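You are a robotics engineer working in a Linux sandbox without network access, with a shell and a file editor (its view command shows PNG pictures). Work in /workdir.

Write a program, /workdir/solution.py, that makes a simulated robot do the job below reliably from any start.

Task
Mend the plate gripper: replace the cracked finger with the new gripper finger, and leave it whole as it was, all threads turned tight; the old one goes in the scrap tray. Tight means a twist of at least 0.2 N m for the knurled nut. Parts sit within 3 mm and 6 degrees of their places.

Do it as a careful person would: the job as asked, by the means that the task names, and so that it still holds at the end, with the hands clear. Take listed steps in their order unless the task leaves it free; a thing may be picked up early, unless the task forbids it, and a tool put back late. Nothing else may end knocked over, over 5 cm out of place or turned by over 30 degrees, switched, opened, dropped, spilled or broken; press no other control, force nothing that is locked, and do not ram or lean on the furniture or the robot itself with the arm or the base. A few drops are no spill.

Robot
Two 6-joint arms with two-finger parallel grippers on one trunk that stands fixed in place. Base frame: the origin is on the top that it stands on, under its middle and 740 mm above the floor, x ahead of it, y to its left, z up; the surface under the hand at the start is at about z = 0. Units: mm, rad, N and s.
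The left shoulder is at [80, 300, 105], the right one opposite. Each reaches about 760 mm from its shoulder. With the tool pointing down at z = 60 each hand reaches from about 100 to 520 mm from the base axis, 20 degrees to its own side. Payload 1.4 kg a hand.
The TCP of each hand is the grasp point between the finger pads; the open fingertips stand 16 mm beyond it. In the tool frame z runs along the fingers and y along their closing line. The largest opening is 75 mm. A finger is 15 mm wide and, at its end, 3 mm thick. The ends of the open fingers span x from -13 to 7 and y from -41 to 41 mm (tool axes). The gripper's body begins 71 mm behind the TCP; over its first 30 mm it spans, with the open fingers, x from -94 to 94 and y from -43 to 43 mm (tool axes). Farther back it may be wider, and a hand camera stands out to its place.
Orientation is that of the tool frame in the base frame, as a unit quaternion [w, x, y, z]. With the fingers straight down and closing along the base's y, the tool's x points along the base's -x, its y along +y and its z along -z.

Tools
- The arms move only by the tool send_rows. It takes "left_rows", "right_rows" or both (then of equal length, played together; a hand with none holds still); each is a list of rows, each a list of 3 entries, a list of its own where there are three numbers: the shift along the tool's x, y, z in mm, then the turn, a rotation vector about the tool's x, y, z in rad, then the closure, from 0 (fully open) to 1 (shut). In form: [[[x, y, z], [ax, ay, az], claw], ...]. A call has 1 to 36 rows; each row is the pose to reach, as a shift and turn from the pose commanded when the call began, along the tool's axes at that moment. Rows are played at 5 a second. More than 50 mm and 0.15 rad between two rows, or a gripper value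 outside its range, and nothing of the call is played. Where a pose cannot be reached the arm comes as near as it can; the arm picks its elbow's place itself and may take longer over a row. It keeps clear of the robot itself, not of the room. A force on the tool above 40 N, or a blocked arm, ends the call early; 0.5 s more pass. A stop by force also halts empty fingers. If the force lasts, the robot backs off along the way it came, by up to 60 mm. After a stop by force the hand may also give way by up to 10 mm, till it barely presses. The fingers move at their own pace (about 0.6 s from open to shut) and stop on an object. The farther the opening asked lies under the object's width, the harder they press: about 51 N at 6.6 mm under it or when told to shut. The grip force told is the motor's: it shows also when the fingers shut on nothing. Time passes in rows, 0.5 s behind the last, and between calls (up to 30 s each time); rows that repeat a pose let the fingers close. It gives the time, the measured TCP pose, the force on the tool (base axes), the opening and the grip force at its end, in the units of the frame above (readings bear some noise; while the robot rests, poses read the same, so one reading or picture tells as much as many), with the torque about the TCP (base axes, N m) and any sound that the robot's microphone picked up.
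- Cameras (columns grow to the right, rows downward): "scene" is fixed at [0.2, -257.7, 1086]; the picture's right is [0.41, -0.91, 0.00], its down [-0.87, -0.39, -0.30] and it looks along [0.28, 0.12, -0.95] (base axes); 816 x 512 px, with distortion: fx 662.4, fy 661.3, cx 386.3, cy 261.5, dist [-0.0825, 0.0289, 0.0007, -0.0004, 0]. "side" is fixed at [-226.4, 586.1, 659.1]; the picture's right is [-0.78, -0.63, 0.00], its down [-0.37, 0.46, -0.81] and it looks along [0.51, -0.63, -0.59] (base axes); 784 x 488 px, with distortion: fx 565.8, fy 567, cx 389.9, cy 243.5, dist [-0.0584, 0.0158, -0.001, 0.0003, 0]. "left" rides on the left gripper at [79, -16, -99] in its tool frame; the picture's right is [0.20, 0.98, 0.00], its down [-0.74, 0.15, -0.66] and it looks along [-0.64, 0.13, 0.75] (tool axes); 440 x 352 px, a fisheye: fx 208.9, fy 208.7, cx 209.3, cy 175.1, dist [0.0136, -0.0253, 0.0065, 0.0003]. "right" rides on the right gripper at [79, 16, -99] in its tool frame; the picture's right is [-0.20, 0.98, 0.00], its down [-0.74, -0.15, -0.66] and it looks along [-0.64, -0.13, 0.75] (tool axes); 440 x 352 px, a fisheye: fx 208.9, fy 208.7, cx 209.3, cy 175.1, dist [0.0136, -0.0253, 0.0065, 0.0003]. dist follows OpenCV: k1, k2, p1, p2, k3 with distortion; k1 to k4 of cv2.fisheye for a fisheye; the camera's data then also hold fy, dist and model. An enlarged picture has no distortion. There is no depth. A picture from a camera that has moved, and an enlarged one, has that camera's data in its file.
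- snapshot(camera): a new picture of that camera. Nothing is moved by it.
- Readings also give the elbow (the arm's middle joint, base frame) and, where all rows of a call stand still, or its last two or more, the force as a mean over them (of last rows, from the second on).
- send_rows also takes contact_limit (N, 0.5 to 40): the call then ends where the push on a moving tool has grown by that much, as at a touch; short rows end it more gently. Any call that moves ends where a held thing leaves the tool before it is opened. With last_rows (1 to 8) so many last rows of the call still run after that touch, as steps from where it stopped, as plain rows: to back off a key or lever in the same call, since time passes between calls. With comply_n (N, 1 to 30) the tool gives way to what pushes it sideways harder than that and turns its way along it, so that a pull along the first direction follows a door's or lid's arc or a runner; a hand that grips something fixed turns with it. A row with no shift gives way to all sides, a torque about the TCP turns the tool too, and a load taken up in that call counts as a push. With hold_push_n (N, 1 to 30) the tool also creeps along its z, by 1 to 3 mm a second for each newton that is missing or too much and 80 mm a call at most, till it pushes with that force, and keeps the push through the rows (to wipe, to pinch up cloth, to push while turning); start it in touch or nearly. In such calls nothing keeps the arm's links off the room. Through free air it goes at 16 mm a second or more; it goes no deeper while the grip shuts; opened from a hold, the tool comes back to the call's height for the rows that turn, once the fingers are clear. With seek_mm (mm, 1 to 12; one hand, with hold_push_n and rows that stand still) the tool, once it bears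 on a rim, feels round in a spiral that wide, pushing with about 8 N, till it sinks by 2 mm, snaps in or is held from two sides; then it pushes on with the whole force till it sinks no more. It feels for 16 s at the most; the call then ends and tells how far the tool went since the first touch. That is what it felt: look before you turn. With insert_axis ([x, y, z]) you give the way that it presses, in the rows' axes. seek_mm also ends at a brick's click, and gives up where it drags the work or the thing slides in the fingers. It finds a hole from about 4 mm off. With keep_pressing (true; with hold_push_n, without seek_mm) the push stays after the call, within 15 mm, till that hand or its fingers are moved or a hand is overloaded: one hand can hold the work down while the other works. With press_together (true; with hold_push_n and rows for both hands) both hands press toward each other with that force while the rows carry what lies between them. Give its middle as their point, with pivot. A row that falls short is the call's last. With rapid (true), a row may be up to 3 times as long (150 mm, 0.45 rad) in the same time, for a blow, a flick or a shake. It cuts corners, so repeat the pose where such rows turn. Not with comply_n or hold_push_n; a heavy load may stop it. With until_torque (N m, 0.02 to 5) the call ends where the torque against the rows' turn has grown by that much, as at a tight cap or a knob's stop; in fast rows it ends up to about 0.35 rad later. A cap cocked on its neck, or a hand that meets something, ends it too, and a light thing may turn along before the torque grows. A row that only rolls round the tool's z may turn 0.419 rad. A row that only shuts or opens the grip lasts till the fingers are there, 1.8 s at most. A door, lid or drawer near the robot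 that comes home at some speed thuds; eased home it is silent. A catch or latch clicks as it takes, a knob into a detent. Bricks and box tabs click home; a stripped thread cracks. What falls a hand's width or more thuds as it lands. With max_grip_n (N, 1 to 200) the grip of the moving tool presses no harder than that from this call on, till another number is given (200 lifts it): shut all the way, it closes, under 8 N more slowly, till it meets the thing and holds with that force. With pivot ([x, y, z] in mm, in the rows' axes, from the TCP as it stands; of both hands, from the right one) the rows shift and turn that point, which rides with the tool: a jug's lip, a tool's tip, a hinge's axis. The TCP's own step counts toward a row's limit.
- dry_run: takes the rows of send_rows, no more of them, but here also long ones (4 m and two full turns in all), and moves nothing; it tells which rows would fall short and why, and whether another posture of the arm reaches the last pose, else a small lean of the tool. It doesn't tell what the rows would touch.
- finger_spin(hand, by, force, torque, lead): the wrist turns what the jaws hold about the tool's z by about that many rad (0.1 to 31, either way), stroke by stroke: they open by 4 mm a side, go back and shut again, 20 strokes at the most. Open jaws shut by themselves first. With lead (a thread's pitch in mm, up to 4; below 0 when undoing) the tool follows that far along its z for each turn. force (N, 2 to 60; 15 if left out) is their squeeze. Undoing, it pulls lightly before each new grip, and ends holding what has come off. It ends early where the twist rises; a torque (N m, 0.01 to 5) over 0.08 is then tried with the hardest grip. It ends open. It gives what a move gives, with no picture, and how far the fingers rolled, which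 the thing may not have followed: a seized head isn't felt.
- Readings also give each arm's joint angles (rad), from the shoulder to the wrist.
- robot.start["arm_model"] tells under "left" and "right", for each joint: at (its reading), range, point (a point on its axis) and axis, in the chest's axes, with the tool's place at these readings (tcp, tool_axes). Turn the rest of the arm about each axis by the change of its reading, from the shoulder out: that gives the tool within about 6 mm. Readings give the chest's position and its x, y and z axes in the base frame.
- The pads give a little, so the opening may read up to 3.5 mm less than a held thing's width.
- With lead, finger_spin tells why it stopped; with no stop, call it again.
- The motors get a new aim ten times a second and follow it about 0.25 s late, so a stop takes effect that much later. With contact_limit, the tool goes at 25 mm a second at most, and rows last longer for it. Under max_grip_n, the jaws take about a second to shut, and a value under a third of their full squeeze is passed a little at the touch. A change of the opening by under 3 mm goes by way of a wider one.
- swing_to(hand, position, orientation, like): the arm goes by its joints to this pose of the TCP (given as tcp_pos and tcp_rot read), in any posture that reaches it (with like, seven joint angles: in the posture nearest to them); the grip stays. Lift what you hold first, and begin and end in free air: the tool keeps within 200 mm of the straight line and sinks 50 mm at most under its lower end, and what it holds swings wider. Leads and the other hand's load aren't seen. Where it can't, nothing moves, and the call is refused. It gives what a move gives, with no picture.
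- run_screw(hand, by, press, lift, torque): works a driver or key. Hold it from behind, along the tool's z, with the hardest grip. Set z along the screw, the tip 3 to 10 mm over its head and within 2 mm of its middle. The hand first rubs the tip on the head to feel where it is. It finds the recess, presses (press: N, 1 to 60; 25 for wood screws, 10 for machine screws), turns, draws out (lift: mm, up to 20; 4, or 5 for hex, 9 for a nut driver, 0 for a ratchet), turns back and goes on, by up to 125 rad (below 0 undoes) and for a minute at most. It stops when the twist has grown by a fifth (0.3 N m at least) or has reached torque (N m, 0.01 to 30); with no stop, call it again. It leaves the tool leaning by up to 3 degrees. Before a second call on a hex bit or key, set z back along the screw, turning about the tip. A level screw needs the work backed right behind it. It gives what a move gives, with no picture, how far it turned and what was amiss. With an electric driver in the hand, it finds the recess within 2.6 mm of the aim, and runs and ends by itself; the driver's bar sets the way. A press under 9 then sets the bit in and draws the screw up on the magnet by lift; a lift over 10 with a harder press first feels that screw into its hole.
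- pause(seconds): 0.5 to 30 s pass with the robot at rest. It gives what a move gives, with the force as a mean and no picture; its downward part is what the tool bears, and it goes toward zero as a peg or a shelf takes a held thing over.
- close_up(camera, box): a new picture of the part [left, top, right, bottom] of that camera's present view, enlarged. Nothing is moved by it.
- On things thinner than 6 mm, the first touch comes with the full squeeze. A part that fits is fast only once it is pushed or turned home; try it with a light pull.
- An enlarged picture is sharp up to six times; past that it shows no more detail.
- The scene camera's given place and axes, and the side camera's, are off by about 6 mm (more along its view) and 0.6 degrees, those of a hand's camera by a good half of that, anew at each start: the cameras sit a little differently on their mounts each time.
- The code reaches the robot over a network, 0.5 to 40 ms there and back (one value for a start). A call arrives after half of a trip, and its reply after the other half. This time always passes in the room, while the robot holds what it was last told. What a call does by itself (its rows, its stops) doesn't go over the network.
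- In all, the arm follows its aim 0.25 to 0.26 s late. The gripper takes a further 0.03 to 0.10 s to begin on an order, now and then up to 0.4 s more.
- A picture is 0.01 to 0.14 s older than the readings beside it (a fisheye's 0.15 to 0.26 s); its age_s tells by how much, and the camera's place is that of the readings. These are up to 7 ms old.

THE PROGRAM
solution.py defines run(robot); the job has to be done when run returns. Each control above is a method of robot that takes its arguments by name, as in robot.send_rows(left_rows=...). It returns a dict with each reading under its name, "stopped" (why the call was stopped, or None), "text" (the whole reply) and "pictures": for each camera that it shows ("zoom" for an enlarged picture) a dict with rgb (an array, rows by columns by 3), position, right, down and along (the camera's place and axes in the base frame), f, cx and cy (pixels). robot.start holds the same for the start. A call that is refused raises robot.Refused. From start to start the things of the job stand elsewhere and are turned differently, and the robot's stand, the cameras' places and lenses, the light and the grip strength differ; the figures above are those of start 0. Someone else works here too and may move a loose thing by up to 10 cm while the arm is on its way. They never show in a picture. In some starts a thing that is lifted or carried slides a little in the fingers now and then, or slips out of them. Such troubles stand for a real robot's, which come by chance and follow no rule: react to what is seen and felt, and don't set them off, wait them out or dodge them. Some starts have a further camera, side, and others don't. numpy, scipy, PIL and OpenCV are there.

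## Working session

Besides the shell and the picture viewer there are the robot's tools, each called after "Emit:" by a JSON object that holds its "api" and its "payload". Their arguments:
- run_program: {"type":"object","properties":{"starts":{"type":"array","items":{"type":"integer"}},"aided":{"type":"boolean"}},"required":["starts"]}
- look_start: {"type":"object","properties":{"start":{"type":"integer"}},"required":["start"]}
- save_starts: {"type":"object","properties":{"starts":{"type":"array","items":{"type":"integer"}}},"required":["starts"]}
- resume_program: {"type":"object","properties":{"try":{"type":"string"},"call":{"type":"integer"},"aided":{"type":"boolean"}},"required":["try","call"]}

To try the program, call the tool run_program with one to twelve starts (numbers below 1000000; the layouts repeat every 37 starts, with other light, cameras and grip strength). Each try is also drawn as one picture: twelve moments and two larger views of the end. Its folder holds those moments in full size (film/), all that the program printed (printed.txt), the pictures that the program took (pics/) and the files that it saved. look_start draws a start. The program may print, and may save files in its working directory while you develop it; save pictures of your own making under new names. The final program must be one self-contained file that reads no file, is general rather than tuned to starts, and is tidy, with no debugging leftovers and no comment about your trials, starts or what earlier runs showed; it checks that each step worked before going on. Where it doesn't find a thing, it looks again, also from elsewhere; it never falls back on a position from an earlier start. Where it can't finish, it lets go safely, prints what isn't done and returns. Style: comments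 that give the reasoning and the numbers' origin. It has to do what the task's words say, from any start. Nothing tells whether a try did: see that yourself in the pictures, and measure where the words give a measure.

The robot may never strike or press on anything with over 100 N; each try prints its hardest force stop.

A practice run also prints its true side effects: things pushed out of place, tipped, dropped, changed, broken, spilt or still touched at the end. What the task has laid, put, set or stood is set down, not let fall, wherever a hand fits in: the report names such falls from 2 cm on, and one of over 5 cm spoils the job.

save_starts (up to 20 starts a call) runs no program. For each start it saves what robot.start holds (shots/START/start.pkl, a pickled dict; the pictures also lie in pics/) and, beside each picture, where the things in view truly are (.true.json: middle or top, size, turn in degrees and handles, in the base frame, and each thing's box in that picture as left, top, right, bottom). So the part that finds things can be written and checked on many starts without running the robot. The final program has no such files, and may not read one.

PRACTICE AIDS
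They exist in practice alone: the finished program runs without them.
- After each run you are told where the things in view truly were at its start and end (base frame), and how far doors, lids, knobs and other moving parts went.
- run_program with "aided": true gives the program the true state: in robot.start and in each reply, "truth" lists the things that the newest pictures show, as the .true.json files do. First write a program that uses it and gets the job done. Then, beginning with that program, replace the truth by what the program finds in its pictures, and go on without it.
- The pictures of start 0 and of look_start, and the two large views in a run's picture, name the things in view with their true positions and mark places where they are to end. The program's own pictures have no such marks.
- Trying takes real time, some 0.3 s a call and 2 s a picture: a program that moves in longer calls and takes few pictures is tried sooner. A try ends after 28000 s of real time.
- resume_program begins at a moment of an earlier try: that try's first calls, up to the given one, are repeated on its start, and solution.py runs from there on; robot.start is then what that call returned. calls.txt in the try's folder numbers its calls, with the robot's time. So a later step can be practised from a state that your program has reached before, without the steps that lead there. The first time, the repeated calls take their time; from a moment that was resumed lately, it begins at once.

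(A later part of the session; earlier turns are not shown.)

```bash
cd /workdir && cat src/h_nut.py src/i_job.py
```

```text
# ---------------------------------------------------------------- turning a nut

PITCH = 1.0      # of the thread
THREAD = 6.2     # how far above its seat the nut comes free
FIRMNESS = 0.65  # once it is seated, its twist grows by up to that many N m a rad


class Spanner:
    """A hand at work on a nut. It turns it in strokes about the stud, between the yaws low and high.
    The TCP lies off the wrist's axis, so all joints take part, and the camera keeps them centred."""

    def __init__(self, handler, nut):
        self.handler, self.nut, self.seat = handler, nut, handler.seat(nut)
        self.width = nut.width(downward((0, 0, NUT_GRIP)))
        self.opening = self.width + JAW_ROOM
        self.friction = 0.0  # the twist that the joints alone show in a stroke
        arms = sorted(handler.arms, key=lambda arm: arm.distance(self.seat[:3, 3]))
        strokes = [(arm,) + self.widest_stroke(arm) for arm in arms]
        self.arm, self.low, self.high = max(strokes, key=lambda stroke: round(stroke[2] - stroke[1]))
        if self.high - self.low < 0.8:
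            raise Trouble("no hand can turn the %s" % nut.name)
        self.strokes = int(2 * np.pi * (THREAD + 3) / PITCH / (self.high - self.low - 0.15))  # three turns to spare

    def at(self, yaw, above=0.0):
        """The tool's pose on the nut, or so far above that."""
        return self.seat @ downward((0, 0, NUT_GRIP + self.nut.unscrewed + above), yaw)

    def widest_stroke(self, arm):
        runs, bearing = [[]], arm.bearing(self.seat[:3, 3])
        lean = 0.035 * np.r_[0, 0, 0, np.sin(bearing), -np.cos(bearing), 0]  # so much does no harm, and adds reach
        for yaw in bearing - heading(self.seat) + np.arange(-2, 2, 0.1):
            tools = [moved(self.seat @ downward((0, 0, NUT_GRIP + height), yaw), lean) for height in (0, 12)]
            if all(self.handler.clear(arm, tool, self.opening, self.nut) for tool in tools):
                runs[-1].append(yaw)
            else:
                runs.append([])
        run = max(runs, key=len) or [0]
        return run[0], run[-1]

    def yaw(self):
        middle = (self.low + self.high) / 2
        return middle + wrapped(heading(inv(self.seat) @ self.arm.tool()) - np.pi - middle)

    def approach(self, *yaws):
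        """Looks from above at each of the yaws, as the arm's errors differ there, and goes down at the last."""
        self.handler.use(self.arm)
        self.arm.grip(self.opening)
        for yaw in yaws:
            self.handler.travel(self.arm, self.at(yaw, HOVER - 5))
            if not (self.handler.look(self.arm) or self.handler.look(self.arm)):
                raise Trouble("the %s hand's camera has lost the plate gripper" % self.arm.side)
        self.handler.expect(self.arm, self.nut)
        self.arm.go(self.at(yaws[-1]), 40)
        self.handler.look(self.arm)

    def swing(self, end, above=0.0, pace=0.125):
        """Turns the hand to a yaw, by pace a row; gives how far it came."""
        start = self.yaw()
        yaws = np.linspace(start, end, int(abs(end - start) / pace) + 2)[1:]
        self.arm.follow(self.arm.through([self.at(yaw, above) for yaw in yaws]), rapid=pace > ROW[1])
        return self.yaw() - start

    def check_grip(self):
        if abs(self.arm.opening - self.width) > PAD_GIVE:  # the jaws have missed the nut or slipped off it
            self.leave()
            raise Lost()

    def close(self):
        self.arm.grip(0)
        self.check_grip()

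    def turn_nut(self, end, above, pace=0.125):
        turned = self.swing(end, above, pace)
        self.nut.unscrewed = np.clip(self.nut.unscrewed + PITCH * turned / (2 * np.pi), 0, THREAD)
        self.nut.T = raised(self.seat, self.nut.unscrewed)
        self.check_grip()

    def open(self):
        self.arm.relax()
        self.arm.grip(self.opening)

    def return_to(self, yaw, count):
        """Lets go and swings back for the next stroke, higher, since a fast hand strays and the clamp
        is close below. Every fourth time the camera checks the centring."""
        self.open()
        self.swing(yaw, 6, pace=0.3)
        if count % 4 == 3:
            self.handler.look(self.arm)
        self.arm.go(self.at(yaw), 40)

    def leave(self):
        self.open()
        self.arm.go(self.at(self.yaw(), HOVER))

    def undo(self):
        """Turns the nut off its thread, and ends holding it above the stud."""
        arm, nut = self.arm, self.nut
        self.approach(self.high, self.low)
        for count in range(self.strokes):
            self.close()
            before = arm.height()
            grip = downward((0, 0, before - NUT_SEAT - nut.unscrewed), self.low)

            def rises(yaw, pull):
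                """Aimed that much too high, the hand pulls lightly. On its thread the nut gives by under 1.5 mm."""
                self.turn_nut(yaw, pull, pace=0.2)
                return arm.height() - before > 0.7 * pull

            # Once it is free it may jam if it is turned on, so near the thread's end it is tried first.
            if nut.unscrewed > THREAD - 0.6 and rises(self.low, 9) or rises(self.high, 4) and rises(self.high, 9):
                nut.T, nut.unscrewed = arm.tool() @ inv(grip), THREAD
                return self.handler.take(arm, nut, grip)
            self.return_to(self.low, count)
        raise Trouble("the nut doesn't come off")

    def feel(self, yaw, above=0.0):
        """Turns the nut on to a yaw; gives the twist with which it then resists."""
        self.turn_nut(yaw, above)
        return self.friction - self.arm.torque

    def tighten(self, twist, most):
        """One stroke of at most so many rad, till the nut resists with that twist; gives the twist that it came to.
        The twist is read at rest, between steps too short to pass 0.6 N m, where the jaws slip off."""
        # The open hand turns a little first, so that the joints' friction shows as it will in the stroke.
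        self.swing(self.high - 0.15)
        self.friction, end = self.arm.torque, max(self.yaw() - most, self.low)
        self.close()
        felt = twist
        for _ in range(15):
            slack = 2 * np.pi * max(self.nut.unscrewed / PITCH - 1, 0)  # it can't seat before the last turn
            give = 0.1 * max(felt, 0)  # of the wrist
            goal = self.yaw() - slack - 0.06 - (twist - felt) / FIRMNESS
            felt = self.feel(max(goal, end) - give, -4 if slack else 0)  # pressing lightly, so that the thread takes
            if felt >= twist or goal <= end:
                break
        return felt

    def do_up(self, twist):
        """Turns the nut on till it resists with that twist, and does so again at a new grip."""
        self.approach(self.low, self.high)
        felt = 0.0
        for count in range(self.strokes + 2):
            before, felt = felt, self.tighten(twist, np.inf)
            if min(before, felt) >= twist:
                return True
            self.return_to(self.high, count)
        return False


# ---------------------------------------------------------------- the job

TIGHT = 0.2  # N m, from the task


class Job(Handler):
    """Works out each next step from where the things are, so that it can carry on after a mishap."""

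    def __init__(self, robot):
        super().__init__(robot)
        self.fitted = []  # the parts that were put on, and seen to sit right
        self.tight = []   # the nuts whose twist was measured
        self.tried_other = self.inspected = False

    def scrapped(self):
        if self.tray.T is None or self.old.T is None or self.old.holder:
            return False
        corners = apply(inv(self.tray.T) @ self.old.T, self.old.shape.corners)
        return (np.abs(corners) < [95, 55, 32]).all()

    def undo_nut(self):
        spanner = Spanner(self, self.nut)
        spanner.undo()
        spanner.arm.go(raised(spanner.arm.tool(), self.lift_off(self.nut.where()) + 3), 30)
        self.look(spanner.arm, self.nut)

    def scrap(self):
        places = [flat(0, 0, TRAY_FLOOR, yaw + aside) @ self.old.stance()
                  for aside in (0, 0.25, -0.25) for yaw in (0, np.pi)]
        arm, goal = self.bring(self.old, [self.tray.T @ place for place in places], FLOAT)
        place = inv(self.tray.T) @ goal
        self.travel(arm, raised(goal @ inv(self.old.T), 50))
        self.expect(arm, self.tray)
        self.lay(arm, self.old, self.tray.T @ place)

    def put_on(self, part):
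        if part.stance() is not part.stances[0]:
            return self.right(part)
        yaws = np.arange(12) * np.pi / 6 if part is self.nut else [0]
        arm, seat = self.bring(part, [self.seat(part) @ flat(0, 0, 0, yaw) for yaw in yaws], 0)
        if not self.insert(arm, part, seat):
            return self.set_aside(part)  # to take it afresh
        self.let_go(arm)
        part.T = raised(seat, THREAD * (part is self.nut))
        arm.go(raised(arm.tool(), HOVER))
        self.expect(arm, part)
        if self.seated(part, THREAD * (part is self.nut)):
            self.fitted.append(part)

    def do_up_nut(self):
        spanner = Spanner(self, self.nut)
        tight = spanner.do_up(TIGHT + 0.18)  # the joints' friction varies by 0.1 N m
        spanner.leave()
        self.expect(spanner.arm, self.nut)
        if tight and self.seated(self.nut):
            self.tight.append(self.nut)
        else:  # it has jammed or hasn't taken, and comes off again
            self.fitted.remove(self.nut)

    def check_other_nut(self):
        """All threads are to end tight. This one is turned by less than the 30 degrees that count as a change."""
        spanner = Spanner(self, self.other_nut)
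        spanner.approach(spanner.high)
        self.tried_other = True
        # A reading at rest may sag to half of the true twist. Then the wrist is wound up again, by 0.05 rad,
        # which makes 0.4 N m and turns the nut by about a degree.
        again = (spanner.feel(spanner.yaw() - 0.05) for _ in range(3))
        if spanner.tighten(TIGHT + 0.15, 0.4) > TIGHT or any(twist > TIGHT for twist in again):
            self.tight.append(self.other_nut)
        spanner.leave()

    def step(self):
        """Does the next thing; tells whether there was one."""
        in_the_way = [part for part in (self.nut, self.clamp) if not self.on_table(part)]
        to_fit = [part for part in (self.new, self.clamp, self.nut) if part not in self.fitted]
        if self.nut in to_fit and not self.nut.holder and self.on_stud(self.nut.T):
            self.undo_nut()
        elif not self.scrapped():
            self.set_aside(in_the_way[0]) if in_the_way else self.scrap()
        elif to_fit:
            self.put_on(to_fit[0])
        elif self.nut not in self.tight:
            self.do_up_nut()
        elif not self.tried_other:
            self.check_other_nut()
        elif not self.inspected:
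            self.review()
            self.inspected = True
        else:
            return False
        return True

    def work(self):
        self.survey()
        troubles, mishap = [], False
        for _ in range(40):  # the job has ten steps; the rest is for mishaps
            try:
                if mishap:
                    self.review()
                    self.fitted = [part for part in self.fitted if self.on_stud(part.T)]
                mishap = False
                if not self.step():
                    return
            except Lost as lost:
                self.missing.update(lost.args)
                mishap = True
            except (Trouble, self.robot.Refused) as trouble:  # a thing may not be where it was thought to be
                troubles, mishap = troubles + [trouble], True
                if len(troubles) > 3:
                    raise
        raise Trouble("too much went wrong")

    def stand_down(self):
        """Sets down what is still held, else just where it is, and takes the hands out of the way."""
        for arm in self.arms:
            with suppress(Trouble, Lost):
                if arm.load:
                    self.set_aside(arm.load)
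            if arm.load:
                arm.go(self.rested(arm.load, arm.load.where()) @ inv(arm.load.T), 30)
                self.let_go(arm)
                arm.go(backed(arm.tool(), HOVER))
            self.park(arm)

    def undone(self):
        checks = [(self.scrapped(), "the cracked finger is not in the tray")]
        checks += [(part in self.fitted, "the %s is not fitted" % part.name) for part in (self.new, self.clamp)]
        checks += [(nut in self.tight, "the %s is not known to be tight" % nut.name)
                   for nut in (self.nut, self.other_nut)]
        return [text for done, text in checks if not done]


def run(robot):
    job = Job(robot)
    for stage in (job.work, job.stand_down):
        try:
            stage()
        except Exception as trouble:  # whatever it is, the hands still have to let go safely
            print("Stopped:", trouble)
    print("Not done: " + "; ".join(job.undone()) if job.undone() else "The plate gripper is mended.")
```

```bash
cd /workdir && cat src/f_plan.py src/d_arm.py
```

```text
# ---------------------------------------------------------------- getting about

HOVER = 30  # a hand looks from this far above its work: the jaws' tips then clear a part by 10 mm or more
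FLOAT = 10  # a deep grip's tips touch the ground 6 mm before the part does
# What a plan leaves unused of each joint's range, for corrections by the camera (rad).
SPARE_RANGE = np.array([0.05, 0.05, 0.1, 0.02, 0.05, 0.15])


class Planner(Bench):
    """Chooses grips, places and routes that keep the hand clear of everything."""

    def room(self, points, besides=None):
        """How far some points keep from the things that stand about, up to 50 mm; the table doesn't count."""
        return min(t.shape.room(apply(inv(t.T), points), 50 + t.margin) - t.margin for t in self.standing(besides))

    def clear(self, arm, tool, opening, part):
        """Can the hand be there, on that part, with its joints and its jaws free?"""
        outward = unit((tool[:3, 3] - arm.base)[:2]) @ tool[:2, 2]
        # A quick test first: upright, the tool reaches 450 mm from the arm's base; leaning, 350 mm a rad more.
        if (tool[2, 2] > -0.2 or arm.distance(tool[:3, 3]) > 460 + 400 * outward
                or abs(wrapped(arm.bearing(tool[:3, 3]) - heading(tool) + np.pi)) > 2.2):
            return False
        q, points = arm.joints(tool), apply(tool, arm.hull(opening))
        return (q is not None and (np.minimum(q - arm.low, arm.high - q) > SPARE_RANGE).all()
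                and min(points[:, 2].min(), self.room(points, part)) > 1)

    def serves(self, arm, part, grip, T, jaw_room=JAW_ROOM):
        """Can that arm hold the part so at pose T, lift it straight off, and get away from the tall things?"""
        opening = part.width(grip) + jaw_room
        # The jaws' tips may touch what the part lies on, and a hand may have seen it a little below the table.
        least = 2.5 - min(apply(T, part.shape.corners)[:, 2].min(), 0)
        return (all(self.clear(arm, raised(T @ grip, height), opening, part) for height in (least, self.lift_off(T)))
                and self.room(apply(raised(T @ grip, 100), arm.hull(opening)), part) > jaw_room)

    def on_table(self, part):
        return not part.holder and self.room(apply(part.T, part.shape.points), part) > 10 and part.centre()[2] < 16

    def lift_off(self, T):
        """How far a part at pose T has to rise to be free of the stud or the ground."""
        return STUD_TOP + 5 - T[2, 3] if self.on_stud(T) else 15

    def free_places(self, part, near):
        """Poses on the bare table, with 35 mm all round for the jaws. Those near a point come first, unless
        they are within 250 mm of an arm's base or of the post, or over 390 mm out: a hand is cramped there."""
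        reach = np.min([norm(TABLE_GRID - arm.base, axis=1) for arm in self.arms], axis=0)
        cramped = np.max([0 * reach, 250 - reach, 250 - norm(TABLE_GRID, axis=1), reach - 390], axis=0)
        for point in TABLE_GRID[np.argsort(norm((TABLE_GRID - near)[:, :2], axis=1) + 10 * cramped)]:
            if self.room(point[None] + [0, 0, 3], part) > 45:
                for yaw in np.array([0, 1, -1, 2, -2, 3, -3, 4, -4, 5, -5, 6]) * np.pi / 6:
                    T = flat(*point, heading(part.where()) + yaw) @ part.stance()
                    if self.room(apply(T, part.shape.points), part) > 35:
                        yield T

    def options(self, part):
        """All ways of holding a part: the best grips first, each with the nearer arm first."""
        arms = sorted(self.arms, key=lambda arm: arm.distance(self.unit.T[:3, 3]))
        return [(arm, grip) for group in part.grips() for arm in arms for grip in group]

    def plan(self, part, goals, float_by):
        """An arm, a grip and the pose to take the part to: a goal, or else a place on the table from
        which another grip or the other arm gets it there. The jaws may let go float_by above a goal."""
        def reaching(options, T, height=0, jaw_room=JAW_ROOM):
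            return ((arm, grip) for arm, grip in options if self.serves(arm, part, grip, raised(T, height), jaw_room))

        if not goals:
            raise Trouble("there is no room for the %s" % part.name)
        options, givers = self.options(part), []
        for jaw_room in (JAW_ROOM, TIGHT_ROOM):
            for giver in [(part.holder, inv(part.T))] if part.holder else reaching(options, part.T, 0, jaw_room):
                givers.append(giver)
                for goal in goals:
                    if any(reaching([giver], goal, float_by)):
                        return giver + (goal, True)
            if givers:
                break
        else:
            raise Trouble("no hand gets at the %s" % part.name)
        takers = [option for option in options if any(any(reaching([option], goal, float_by)) for goal in goals[:12])]
        between = (part.centre() + apply(goals[0], part.shape.middle)) / 2
        for place in islice(self.free_places(part, between), 1500) if takers else ():
            giver = next(reaching(givers[:12], place, FLOAT), None)
            if giver and any(reaching(takers[:12], place)):
                return giver + (place, False)
        raise Trouble("no way was found to carry the %s" % part.name)

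    def route(self, arm, goal, need=14):
        """Joint angles of the lowest free way to a pose: up, across and down, and where something tall is in
        the way, round it at a fixed distance from the arm's base. Friction lets a fast hand stray by some
        8 mm, for which it needs room; twice as much if the arm has not seen the unit yet."""
        points = arm.hull(arm.opening)
        if arm.load:
            points = np.vstack([points, apply(arm.load.T, arm.load.shape.points[::3])])
        need = min(need * (2 - arm.calibrated), self.room(apply(raised(arm.tool(), 190 - arm.height()), points)) - 3)

        def drawn_in(T, radius):
            return pose(unit((T[:3, 3] - arm.base) * [1, 1, 0]) * (radius - arm.distance(T[:3, 3]))) @ T

        def free(q):
            placed = apply(arm.tool(q), points)
            return min(placed[:, 2].min(), self.room(placed)) > need

        start, last = arm.tool(), arm.joints(goal)
        last = arm.joints(goal, lean=True) if last is None else last
        for radius in (None, 220, 320) if last is not None else ():
            for height in np.arange(min(start[2, 3], goal[2, 3]), 190, 10):
                ends = [raised(T, max(height - T[2, 3], 0)) for T in (start, goal)]
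                poses = [ends[0]] + [drawn_in(T, radius) for T in ends if radius] + [ends[1]]
                corners = [arm.joints(T, arm.q if k < len(poses) / 2 else last, True) for k, T in enumerate(poses)]
                if all(q is not None and free(q) for q in corners) and all(
                        free(q) for a, b in zip(corners, corners[1:]) for q in arm.between(a, b, 20)):
                    return corners + [last]
        return None

    def travel(self, arm, goal):
        corners, step = self.route(arm, goal), 24 if arm.load else 36
        if corners is None:  # a narrow way is taken slowly
            corners, step = self.route(arm, goal, 3), 12
        if corners is None:
            raise Trouble("the %s hand has no free way" % arm.side)
        # The arm follows 0.25 s late: it is given a row more at each corner, so as not to cut it.
        if arm.follow([q for a, b in zip([arm.q] + corners, corners) for q in arm.between(a, b, step) + [b]]):
            raise Lost()

    def park(self, arm, bearings=(1.4, 1.0, 0.6, 0.3, 0)):
        """Swings an arm out to its own side as far as it can, where it hides little and leaves the other one room."""
        for bearing in np.sign(arm.base[1]) * np.array(bearings):
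            goal = flat(*arm.base, bearing) @ downward((220, 0, 130))
            if norm(gap(arm.tool(), goal)[:3]) < 30:
                return
            if self.route(arm, goal):
                return self.travel(arm, goal)

    def use(self, arm):
        """Makes way for an arm. The first time, it finds out how its camera and its joints are off."""
        for other in self.arms:
            if other is not arm:
                self.park(other)
        bearing = arm.bearing(self.unit.T[:3, 3])
        reach = np.clip(arm.distance(self.unit.T[:3, 3]) - 30, 220, 330)
        eye_known = arm.calibrated
        for aside, back in ((0, 0), (0.25, 30), (-0.25, 30), (0, 70)):
            if arm.calibrated:
                return
            eye_known = eye_known or self.calibrate_eye(arm)
            self.travel(arm, flat(*arm.base, bearing + aside) @ downward((reach - back, 0, 135), -2 * aside))
            arm.calibrated = eye_known and self.look(arm)
        if not arm.calibrated:
            raise Trouble("the %s hand's camera doesn't find the plate gripper" % arm.side)

    def survey(self):
        """Finds everything with the scene camera, the arms first drawn in and then swung aside."""
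        for arm in self.arms:
            arm.go(flat(*arm.base, arm.bearing(arm.tool()[:3, 3])) @ downward((220, 0, 135)), 150)
        self.find_unit()
        # The leaflet is tall and may stand beside an arm, which must not swing outward before that is known.
        with suppress(Trouble):
            self.look_for(self.leaflet, self.find_leaflet, [(), (-0.5,), (-0.9,)])
        for arm in self.arms:
            self.park(arm)
        if self.unit.T is None:
            self.look_for(self.unit, self.find_unit)
        for part in (self.nut, self.other_nut, self.clamp, self.old):
            part.T = self.seat(part)
        if self.leaflet.T is None:
            self.find_leaflet()
        self.look_for(self.tray, self.find_tray)
        self.look_for(self.new, self.find_spare)
        self.first_scene = self.picture("scene")
        for part in self.parts:
            part.first_place = part.centre()

    def look_for(self, thing, find, parkings=((), (2.0, 0.6), (0.3, 1.0))):
        """Tries to find a thing, and again with the arms elsewhere, as they may hide it or shade it."""
        for bearings in parkings:
            for arm in self.arms:
                self.park(arm, bearings)
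            if find():
                return
        raise Trouble("the %s was not found" % thing.name)

    def review(self):
        """With the arms out of the way, finds the missing things again, and whatever else has moved."""
        last = {thing: thing.T for thing in self.things}
        for part in self.parts:
            if part in self.missing:
                part.T = self.rested(part, part.T)
        for arm in self.arms:
            if arm.height() < 110:
                arm.go(raised(arm.tool(), 30), 40)
            self.park(arm)
        finders = {self.leaflet: self.find_leaflet, self.tray: self.find_tray, self.rest: self.find_rest}
        finders.update({part: partial(self.find_part, part, last[part]) for part in self.parts})
        for thing in filter(finders.get, self.standing()):
            if thing in self.missing:
                self.look_for(thing, finders[thing])
                self.missing.remove(thing)
            elif not self.on_stud(thing.T):
                fit = self.confirm(thing, [self.rested(thing, thing.T), thing.T])
                if fit:
                    thing.T = self.overhead @ fit.T
                # A poor fit may be to something else: a finger's hole matches half of the nut's outline.
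                if not fit or thing in self.parts and fit.share < 0.65:
                    finders[thing]()  # it may just be hidden; a hand looks again before it touches it
        self.missing.clear()

# ---------------------------------------------------------------- an arm

# How far each joint stays behind its aim on account of friction, going up and going down (rad).
# These are means over long free moves; each arm refines them as it goes.
FRICTION = np.array([[0.006, 0.020, 0.013, 0.014, 0.016, 0.014],
                     [-0.006, -0.021, -0.021, -0.014, -0.015, -0.013]])
JOINTS = [0, 1, 3, 4, 5, 6]  # the third of the seven readings is no joint on this arm
LEVER = np.array([1, 1, 1, 150, 150, 150])  # weighs a turn as the shift that it makes 150 mm away
ROW = np.array([42, 0.135])  # a row may be 50 mm and 0.15 rad long
PAD_GIVE = 3.5  # the opening may read so much less than what is held


class Arm:
    """Moves one hand to true poses, although its joints rub and its readings are off.

    Friction: every joint is aimed beyond its goal by as much as it stays behind.
    Readings: the true pose is that of the joints plus an offset each, on a base that is
    shifted a little. A Kalman filter learns these twelve numbers from the hand's camera.
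    """

    def __init__(self, robot, side):
        self.robot, self.side = robot, side
        model, chest = robot.start["arm_model"][side], np.array(robot.start["chest position"])
        self.zero = np.array(model["at"])[JOINTS]
        self.points = np.array(model["point"])[JOINTS] + chest
        self.axes = unit(np.array(model["axis"])[JOINTS])
        self.zero_tool = pose(model["tcp"] + chest, Rotation.from_matrix(np.array(model["tool_axes"]).T).as_matrix())
        self.base = self.points[0] * [1, 1, 0]
        # Room at the stops for the friction's lead; the elbow is straight at 0.24 and is kept bent.
        self.low, self.high = np.array(model["range"])[JOINTS].T + [[0.035], [-0.035]]
        self.low[2] = 0.55
        self.friction = FRICTION.copy()
        self.error = np.zeros(12)
        self.doubt = np.diag(np.r_[[0.04] * 6, 12, 12, 2, 0.005, 0.005, 0.015] ** 2)
        self.claw, self.load, self.calibrated = 0.0, None, False
        self.read(robot.start)
        self.aim = None  # the joint angles of the commanded pose
        self.lens = View(robot.start["pictures"][side])
        self.eye = inv(self.read_tool) @ self.lens.pose  # the camera's pose in tool axes
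        self.body = Shape(body_solids(self.eye[:3, 3]), 12).points
        self.jaw = Shape(jaw_solids(0)[:2], 5).points

    # -- kinematics

    def links(self, q):
        """The tool's pose at joint angles q, with a point on each joint's axis and the axes."""
        T, points, axes = np.eye(4), [], []
        for point, axis, angle in zip(self.points, self.axes, q - self.zero):
            points.append(apply(T, point))
            axes.append(T[:3, :3] @ axis)
            R = cv2.Rodrigues(axis * angle)[0]
            T = T @ pose(point - R @ point, R)
        return T @ self.zero_tool, np.array(points), np.array(axes)

    def jacobian(self, q):
        T, points, axes = self.links(q)
        return np.c_[np.cross(axes, T[:3, 3] - points), axes].T

    def tool(self, q=None):
        """The true pose of the tool, at the present readings or at q."""
        return nudge(self.error[6:]) @ self.links((self.q if q is None else q) + self.error[:6])[0]

    def camera(self):
        return self.tool() @ self.eye

    def height(self):
        return self.tool()[2, 3]

    def bearing(self, point):
        return np.arctan2(point[1] - self.base[1], point[0] - self.base[0])

    def distance(self, point):
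        return norm((point - self.base)[:2])

    def solids(self):
        """A rough hull of the arm as it stands, to tell what it hides."""
        T, points, _ = self.links(self.q)
        cube = box(-35, 35, -35, 35, -35, 35)
        hand = body_solids(self.eye[:3, 3]) + jaw_solids(self.opening)
        return [(np.vstack([a + cube, b + cube]), WHITE) for a, b in zip(points[1:], points[2:])] + [
            (apply(T, corners), colours) for corners, colours in hand]

    def hull(self, opening):
        """Points on the edges of the hand, in tool axes."""
        jaw = self.jaw + [0, opening / 2, 0]
        return np.vstack([jaw, jaw * [1, -1, 1], self.body])

    def joints(self, T, near=None, lean=False):
        """Readings at which the tool truly has pose T, or None where there are none.
        With lean, the tool may tilt by up to half a radian where the reach needs it."""
        if near is None:  # the first joint sets the bearing, and the last one takes it out of the yaw
            bearing = self.bearing(T[:3, 3])
            near = np.r_[bearing, self.zero[1:5], wrapped(bearing - heading(T) + np.pi)]
        goal = inv(nudge(self.error[6:])) @ T
        weight = np.array([1, 1, 1, 10, 10, 150]) if lean else LEVER

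        def off(q):
            return gap(goal, self.links(q + self.error[:6])[0])

        def slope(q):
            J = self.jacobian(q + self.error[:6])
            J[3:] -= np.cross(off(q)[3:], J[3:], axis=0) / 2  # turns don't simply add while some tilt is left
            return weight[:, None] * J

        fit = least_squares(lambda q: weight * off(q), np.clip(near, self.low + 1e-6, self.high - 1e-6), slope,
                            bounds=(self.low, self.high), xtol=1e-4, ftol=1e-3, max_nfev=40)
        return fit.x if norm(fit.fun) < (5 if lean else 0.3) else None

    def between(self, a, b, step):
        """Joint angles from a to b, in steps that move the hand by about that many mm."""
        n = int(norm(LEVER * (self.jacobian((a + b) / 2) @ (b - a))) / step) + 1
        return [a + (b - a) * (i + 1) / n for i in range(n)]

    def read(self, reply):
        """Takes in a reply. The joints read to 0.1 degree only; the tool's pose refines them."""
        side = self.side
        self.read_tool = pose(reply[side + "_tcp_pos"],
                              Rotation.from_quat(np.roll(reply[side + "_tcp_rot"], -1)).as_matrix())
        q = np.array(reply[side + "_joint angles"])[JOINTS]
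        weight = 1 / np.array([0.12] * 3 + [0.001] * 3)
        A = np.vstack([weight[:, None] * self.jacobian(q), np.eye(6) / 0.0006])
        b = np.r_[weight * gap(self.links(q)[0], self.read_tool), np.zeros(6)]
        self.q = q + np.linalg.lstsq(A, b, rcond=None)[0]
        self.opening = reply[side + "_gripper_width"]
        self.torque = np.array(reply[side + "_torque"]) @ self.read_tool[:3, 2]  # about the tool's z
        self.pressing = reply[side + "_contact_force"][2] > 11  # downward; in free air friction shows as up to 7 N

    def learn(self, tool, noise):
        """Takes in a true pose of the tool that was seen, with its covariance (base axes)."""
        # The gears have about 0.2 degree of play, so a part of each offset is new every time.
        self.doubt[:6, :6] += np.eye(6) * 0.003 ** 2
        now = self.tool()
        H = np.c_[self.jacobian(self.q + self.error[:6]), np.eye(6)]
        H[:3, 9:] = np.cross(np.eye(3), now[:3, 3]).T
        gain = self.doubt @ H.T @ inv(H @ self.doubt @ H.T + noise)
        self.error += gain @ gap(now, tool)
        self.doubt -= gain @ H @ self.doubt

    # -- motion

    def anchor(self):
        """Rows count from the commanded pose, which no reading tells: this sets it to the present one."""
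        self.aim = np.clip(self.q, self.low, self.high)
        T = self.links(self.aim)[0]
        with suppress(self.robot.Refused):  # close to the robot's body; the stop there has set it nearly so
            self.read(self.robot.swing_to(hand=self.side, position=T[:3, 3].tolist(),
                                          orientation=np.roll(Rotation.from_matrix(T[:3, :3]).as_quat(), 1).tolist()))

    def send(self, aims, hold=1, **options):
        """Plays a list of joint aims as rows; gives the reason where they were stopped."""
        if self.aim is None:
            self.anchor()
        longest = ROW * (3 if options.get("rapid") else 1)
        poses, last = [], self.aim
        for aim in aims:
            step = gap(self.links(last)[0], self.links(aim)[0])
            n = int(max([norm(step[:3]), norm(step[3:])] / longest)) + 1
            poses += [last + (aim - last) * (i + 1) / n for i in range(n)]
            last = aim
        poses += [last] * hold
        stopped = None
        while poses and not stopped:
            part, poses = poses[:36], poses[36:]
            back = inv(self.links(self.aim)[0])
            steps = [twist(back @ self.links(q)[0]) for q in part]
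            rows = [[s[:3].tolist(), s[3:].tolist(), self.claw] for s in steps]
            reply = self.robot.send_rows(**{self.side + "_rows": rows}, **options)
            self.read(reply)
            self.aim = part[-1]
            stopped = reply["stopped"] or ("out of reach" if "out of reach" in reply["text"] else None)
        if stopped:
            self.anchor()
        if self.load and self.opening < self.held_width - PAD_GIVE:
            thing = self.load
            thing.T, thing.holder, self.load = thing.where(), None, None
            raise Lost(thing)
        return stopped

    def follow(self, path, hold=1, **options):
        """Goes through joint angles, each joint aimed ahead by its friction in the way that it goes."""
        aims, last, self.way = [], self.q, np.zeros(6)
        for q in path:
            moving = np.abs(q - last) > 0.0004
            self.way = np.where(moving, np.sign(q - last), self.way)
            lead = np.select([self.way > 0, self.way < 0], self.friction, self.friction.mean(0))
            if not aims:  # take up the friction first, so that all joints set off together
                aims.append(last + lead)
            aims.append(q + lead)
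            last = np.where(moving, q, last)
        return self.send(aims, hold, **options)

    def through(self, poses, lean=False):
        """Joint angles for poses that follow on from the present one."""
        path = [self.q]
        for T in poses:
            q = self.joints(T, path[-1], lean)
            path.append(self.joints(T, path[-1], True) if q is None else q)
            if path[-1] is None:
                raise Trouble("a place is out of the %s arm's reach" % self.side)
        return path[1:]

    def go(self, goal, speed=60, hold=1):
        """Goes along the straight line to a pose, at that many mm a second."""
        start = self.tool()
        step = gap(start, goal)
        n = int(max(norm(step[:3]) / (speed * 0.2), norm(step[3:]) / 0.11)) + 1
        return self.follow(self.through([moved(start, step * (i + 1) / n) for i in range(n)]), hold)

    def settle(self, goal, tolerance=0.5, tries=4):
        """Brings the tool to rest on a pose nearby, unless it presses on something."""
        target = self.through([goal])
        for _ in range(tries):
            off = gap(self.tool(), goal)
            if self.pressing or norm(off[:3]) < tolerance and norm(off[3:]) < 0.015 * tolerance:
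                break
            before = self.q
            if self.follow(target):
                break
            for j in np.flatnonzero(self.way):
                row, lag = int(self.way[j] < 0), self.aim[j] - self.q[j]
                if (self.q - before)[j] * self.way[j] > 0.001 or abs(lag) > abs(self.friction[row, j]):
                    self.friction[row, j] += 0.8 * (lag - self.friction[row, j])
            self.friction = np.clip(self.friction / FRICTION, 0.4, 1.6) * FRICTION

    def rock(self, angle):
        """Rolls the wrist to and fro, and keeps pressing as it does."""
        self.send([self.aim + [0, 0, 0, 0, 0, roll * angle] for roll in (0.5, 1, 1, 0.3, -0.3, -1, -1, -0.5, 0)])

    def relax(self):
        """Stops pushing, so that the hand stays where it is when it lets go."""
        self.send([self.q], 0)

    def grip(self, opening):
        """Sets the jaws, with the arm at rest."""
        self.claw = float(np.clip(1 - opening / 75, 0, 1))
        self.send([], 3)
```

```bash
cd /workdir && cat w/t65.py; echo ------; cat w/x36.py; echo ------; cat w/ed.py; echo ------; cat w/build.sh; echo -----; cat w/devhook.py; echo -----; cat w/trace.py; echo ----; cat w/sm.py
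```

```text
exec(open('/workdir/w/off.py').read())
ims=[]
for run,lay,side,U,pairs in (('053_start1024',25,'right',(318,-108),[(852,853),(868,869),(883,884),(929,930)]),('053_start1030',31,'left',(318,-8),[(858,859),(872,873),(885,886),(925,926)])):
    D=f'/workdir/runs/{run}/pics/'
    def pic(n):
        p=json.load(open(D+n+'.json')); p['rgb']=cv2.imread(D+n+'.png')[...,::-1].copy(); return p
    st=shot(lay); st['pictures']={c:pic('000_'+c) for c in ('scene','left','right')}
    class R: start=st
    j=Job(R()); j.unit.T=flat(*U,0,0)
    for p in (j.nut,j.other_nut,j.clamp,j.new): p.T=j.seat(p)
    arm=j.arms[side=='left']; arm.opening=44
    for z,n in pairs:
        v=View(pic('%03d_%s'%(n,side))); camera=v.pose; prior=inv(camera)@j.unit.T
        others,up=j.around(camera,j.unit,arm),prior[:3,2]
        o=Outline(v,j.unit.shape,prior,others,up)
        f=Fit([v],j.unit.shape,slide(o,prior,0.16,(-.08,0,.08),(.93,1,1.07)),prior,[20]*3+[.1]*3,prior,others,up)
        cam=j.unit.T@inv(f.T); arm.camera=lambda:cam
        T0=j.other_nut.T=j.seat(j.other_nut)
        P=apply(inv(cam)@T0,j.nut.shape.corners); vz=View(pic('%03d_zoom'%z),P[:,2].mean()/0.5)
        fits=[]; b0=best_fit
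        def best_fit(*a,**k):
            r=b0(*a,**k); fits.append(r); return r
        ok=j.measure(arm,j.other_nut,vz); best_fit=b0
        print(run,n,'unit %.2f'%f.share,ok,[('%.2f'%f.share,int(f.count),bool(f.hued)) for f in fits],gap(T0,cam@fits[0].T))
        ims.append(overlay(fits[0],2)[0])
mont(ims,'/tmp/m1.png',4,1)
------

def _only(self):
    self.survey()
    sp=Spanner(self,self.other_nut); sp.approach(sp.high)
    a=[sp.tighten(TIGHT+.15,.4)]+[sp.feel(sp.yaw()-0.05) for _ in range(3)]
    sp.leave(); self.note='fr %.2f '%sp.friction+' '.join('%.2f'%x for x in a)
Job.work=_only
Job.undone=lambda s:[s.note]
------
def sub(p,a,b):
    p='/workdir/src/'+[f for f in __import__('os').listdir('/workdir/src') if f.startswith(p)][0] if '/' not in p else p
    s=open(p).read(); assert s.count(a)==1,(p,a,s.count(a)); open(p,'w').write(s.replace(a,b))
def between(p,a,b,new):
    """replaces from a up to (not including) b"""
    p='/workdir/src/'+[f for f in __import__('os').listdir('/workdir/src') if f.startswith(p)][0] if '/' not in p else p
    s=open(p).read(); assert s.count(a)==1,(p,a,s.count(a)); i=s.index(a); k=s.index(b,i+1) if b else len(s)
    open(p,'w').write(s[:i]+new+s[k:])
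------
#!/bin/bash
# usage: w/build.sh extra.py...  -> solution.py = src/*.py + extras
cd /workdir; cat src/[a-z]_*.py "$@" > solution.py; python3 -c "import ast;ast.parse(open('solution.py').read())"
-----

# ======== dev hooks (not part of the final program)
import pickle as _pk, time as _time, traceback as _tb, sys as _sys
np.set_printoptions(linewidth=200,suppress=True,precision=2)
_N=[0]; _LOG=[]; _QUIET=[False]; _TRUE={}; _B=[None]
def _overlay(fit,scale=1.5):
    ims=[];k=0
    for o in fit.outlines:
        im=cv2.resize(o.view.rgb[...,::-1],None,fx=scale,fy=scale,interpolation=cv2.INTER_CUBIC)
        for p,g in zip(o.view.pixels(apply(fit.T,o.points)),fit.good[k:k+len(o.points)]):
            cv2.circle(im,tuple(np.round(((p+.5)*scale-.5)*16).astype(int)),14,(0,255,0) if g else (255,0,255),-1,cv2.LINE_AA,4)
        k+=len(o.points); ims.append(im)
    return ims[0]
def _show(fit,prior):
    _N[0]+=1
    if fit is None: print('   fit none'); return
    f=_sys._getframe(2); th=f.f_locals.get('thing'); d=twist(inv(prior)@fit.T) if prior is not None else np.zeros(6)
    print(f'   fit{_N[0]:03d} [{len(_LOG)-1}] {f.f_code.co_name} {th.name if th else ""} {fit.share:.2f}/{fit.count} d',d[:3].round(1),np.degrees(d[3:]).round(1))
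    if fit.outlines and fit.count: cv2.imwrite(f'fit{_N[0]:03d}.jpg',_overlay(fit))
_fit0=Fit.__init__
def _fit(self,views,shape,T,prior,*a,**k):
    _fit0(self,views,shape,T,prior,*a,**k)
    if not _QUIET[0]: _show(self,prior)
Fit.__init__=_fit
_best0=best_fit
def best_fit(view,shape,guesses,*a,**k):
    _QUIET[0]=True
    try: fit=_best0(view,shape,guesses,*a,**k)
    finally: _QUIET[0]=False
    _show(fit,guesses[len(guesses)//2] if len(guesses)<16 else None); return fit
def last(): return _LOG[-1][2]
def tr(name):
    b=_B[0]; out=[]
    for t in _TRUE.get('all',[]):
        if name in t['name'] and 'centre' in t: out.append((t['centre'],t['yaw'],t.get('tilt')))
    return out
def dump(b,name):
    rb=b.robot; b.robot=None
    for a in b.arms: a.robot=None
    st=dict(arms=[{k:v for k,v in a.__dict__.items() if k not in('lens','load')} for a in b.arms],things=[(t.T,None if t.holder is None else t.holder.side) for t in b.things],start=rb.start,overhead=b.overhead,
            extra={k:v for k,v in b.__dict__.items() if isinstance(v,(np.ndarray,float,int,tuple))})
    _pk.dump(st,open(name,'wb'))
    b.robot=rb
    for a in b.arms: a.robot=rb
    print('dumped',name,'at call',len(_LOG)-1+_B[1] if len(_B)>1 else len(_LOG)-1,'t',rb.clock)
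def restore(robot,name,cls):
    d=_pk.load(open(name,'rb')); robot.start=d['start']; b=cls(robot); b.__dict__.update(d['extra'])
    for a,s in zip(b.arms,d['arms']): a.__dict__.update(s); a.robot=robot
    for t,(T,h) in zip(b.things,d['things']):
        t.T=T; t.holder=None if h is None else [a for a in b.arms if a.side==h][0]
        if h: t.holder.load=t
    return b
_init0=Bench.__init__
def _init(self,robot): _init0(self,robot); _B[0]=self
Bench.__init__=_init
_CAL=[]; _learn0=Arm.learn; _follow0=Arm.follow
def _learn(self,tool,noise):
    _CAL.append(('see',self.side,self.q.copy(),tool,noise,self.opening,None if self.load is None else self.load.name)); _learn0(self,tool,noise)
def _follow(self,path,*a,**k):
    try: return _follow0(self,path,*a,**k)
    finally: _CAL.append(('go',self.side,np.array(path),self.q.copy(),self.aim.copy()))
Arm.learn=_learn; Arm.follow=_follow
class _Rec:
    def __init__(s,robot): s._r=robot; s.start=robot.start; s.Refused=robot.Refused; _LOG.append(('start',{},robot.start)); s.clock=0; _TRUE['all']=robot.start.get('truth',[])
    def __getattr__(s,n):
        def call(**k):
            try: r=getattr(s._r,n)(**k)
            except s.Refused as e:
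                print('   REFUSED',n,e); _LOG.append((n,k,('refused',str(e)))); raise
            _LOG.append((n,k,r)); s.clock=r.get('clock',s.clock)
            if s.clock>globals().get('CAP',1500): print('DEV TIME CAP'); raise SystemExit
            if r.get('truth'): _TRUE['all']=r['truth']
            if n=='close_up' or n=='snapshot': r['_arms']=[(a.tool(),a.eye,a.opening) for a in _B[0].arms]; r['_things']=[(t.name,None if t.T is None else t.where()) for t in _B[0].things]
            if n not in('snapshot','close_up','dry_run'):
                extra=[l[:200] for l in r['text'].split('\n') if not l.startswith(('clock','left_','right_','chest','left joints','right joints','stops so far'))]
                if extra or r['stopped']: print(f'   [{len(_LOG)-1}]','tq' if 'torque grew' in (r['stopped'] or '') else (n,s.clock,extra))
            return r
        return call
_run0=run
def run(robot):
    t=_time.process_time(); so=_sys.stdout; _sys.stdout=open('trace.txt','w')
    try: _run0(_Rec(robot))
    except SystemExit: pass
    except BaseException: print(_tb.format_exc()[-900:])
    finally:
        _sys.stdout.close(); _sys.stdout=so; print(open('trace.txt').read().strip().split('\n')[-1][:90]); _sys.stdout=open('trace.txt','a')
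        print('t',_B[0].robot.clock)
        _pk.dump(_CAL,open('cal.pkl','wb'))
        print('calls',len(_LOG)-1,'cpu %.0f'%(_time.process_time()-t))
        _pk.dump([(n,k,({a:b for a,b in r.items() if a!='pictures' or n!='send_rows'} if isinstance(r,dict) else r)) for n,k,r in _LOG],open('log.pkl','wb'))
        _sys.stdout.close(); _sys.stdout=so
-----

# ======== dev trace
def _truth_pose(part):
    nm={'knurled nut':'knurled nut','other knurled nut':'knurled nut','clamp':'finger clamp','cracked finger':'cracked finger','new finger':'gripper finger'}.get(part.name,part.name)
    c=part.centre() if part.T is not None else np.array([250,0,0]); L=[t for t in _TRUE.get('all',[]) if t['name']==nm and 'centre' in t]
    if not L: return None
    t=min(L,key=lambda t:norm(np.array(t['centre'])-c)); return t['centre'],t['yaw'],t.get('tilt')
def _wrap(cls,name,after=None):
    f=getattr(cls,name)
    def g(self,*a,**k):
        d=' '.join(x.name if isinstance(x,Thing) else x.side if isinstance(x,Arm) else '%.2f'%x if isinstance(x,(int,float)) else '' for x in a)
        if not after: print(f'> {name} {d} t={_B[0].robot.clock}')
        try: r=f(self,*a,**k)
        except (Lost,Trouble) as e:
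            if not hasattr(e,'shown'): e.shown=1; print('!!',type(e).__name__,[getattr(x,'name',x) for x in e.args],'in',name,_tb.extract_tb(e.__traceback__)[-1].name,'t',_B[0].robot.clock)
            raise
        if after: print(f'  {name} {d}:',after(self,r,*a))
        return r
    setattr(cls,name,g)
for _n in 'survey undo_nut set_aside scrap put_on do_up_nut check_other_nut review pick lay insert tip_over turn_over shift stand_down'.split(): _wrap(Job,_n)
_wrap(Job,'plan',lambda s,r,*a:(r[0].side,'final' if r[3] else 'relay',r[2][:3,3].round(),round(np.degrees(heading(r[2]))),'grip',twist(r[1]).round(1)))
_wrap(Job,'lower',lambda s,r,arm,part,seat,*a:(r,'t',s.robot.clock,twist(inv(seat)@part.where()).round(2),_truth_pose(part)))
_wrap(Job,'seated',lambda s,r,part,*a:(r,twist(inv(s.seat(part))@part.where()).round(2),_truth_pose(part)))
_wrap(Job,'find_part',lambda s,r,part,*a:(r,r and (part.centre().round(),np.degrees(twist(part.T)[3:]).round()),_truth_pose(part)))
_wrap(Spanner,'widest_stroke',lambda s,r,*a:np.round(r,1))
_sw0=Spanner.swing
def _sw(s,end,*a,**k):
    z=s.arm.height(); r=_sw0(s,end,*a,**k)
    if s.arm.claw>0.9: print('    swing to %.2f: yaw %.2f h %.1f dz %.1f M %.2f w %.1f'%(end,s.yaw(),s.nut.unscrewed,s.arm.height()-z,s.arm.torque,s.arm.opening))
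    return r
Spanner.swing=_sw
_wrap(Spanner,'tighten',lambda s,r,*a:'%.2f h%.1f'%(r,s.nut.unscrewed))
_wrap(Job,'undone',lambda s,r:([a.error[6:].round(3) for a in s.arms],s.unit.T[:3,3].round(1),round(np.degrees(heading(s.unit.T)),1)))
----
import sys,re,glob
# compact summary of runs
for d in sys.argv[1:]:
    for d in sorted(glob.glob('/workdir/runs/'+d+('*' if 'start' not in d else ''))):
        print('=====',d.split('/')[-1]); out=[]; line=''
        for l in open(d+'/trace.txt' if __import__('os').path.exists(d+'/trace.txt') else d+'/printed.txt'):
            if 'stops so far' in l and 'stopped' not in l and 'heard' not in l or 'undone :' in l: continue
            l=l.rstrip().replace('array','').replace('np.','').replace('knurled ','')
            m=re.match(r'\s+fit(\d+) \[\d+\] (\w+) (.*?) ?(\d\.\d\d)/(\d+)',l)
            if m:
                if m[2] in('locate','measure','calibrate_eye') and float(m[4])<{'locate':.55,'measure':.58,'calibrate_eye':.85}[m[2]]: line+=' {%s %s%s %s}'%(m[1],m[2][:3],m[3][:5],m[4])
                continue
            if re.match(r'> (pick|lay|insert)|  widest|    swing',l): continue
            if l.startswith('> '):
                if line: print(line)
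                line=l[2:]; continue
            m=re.match(r"  plan .*?\('(\w+)', '(\w+)'",l)
            if m: line+=' '+m[1][0]+('' if m[2]=='final' else '(relay)'); continue
            m=re.match(r"  (lower|seated) .*?: \((\w+),.*?\(\[(.*?)\]\)",l)
            if m: line+=' %s%s[%s]'%(m[1][:2],'' if m[2].startswith('True') else '!FALSE',' '.join('%.1f'%float(x) for x in m[3].split(',')[:3])); continue
            m=re.match(r"  tighten .*?: (.*)",l)
            if m: line+=' T'+m[1]; continue
            if l.endswith('] tq'): continue
            line+=' | '+re.sub(r"\('send_rows', |stopped in |; the commanded pose.*|the held thing ",'',re.sub(r'\s+',' ',l))[:170]
        print(line)
```

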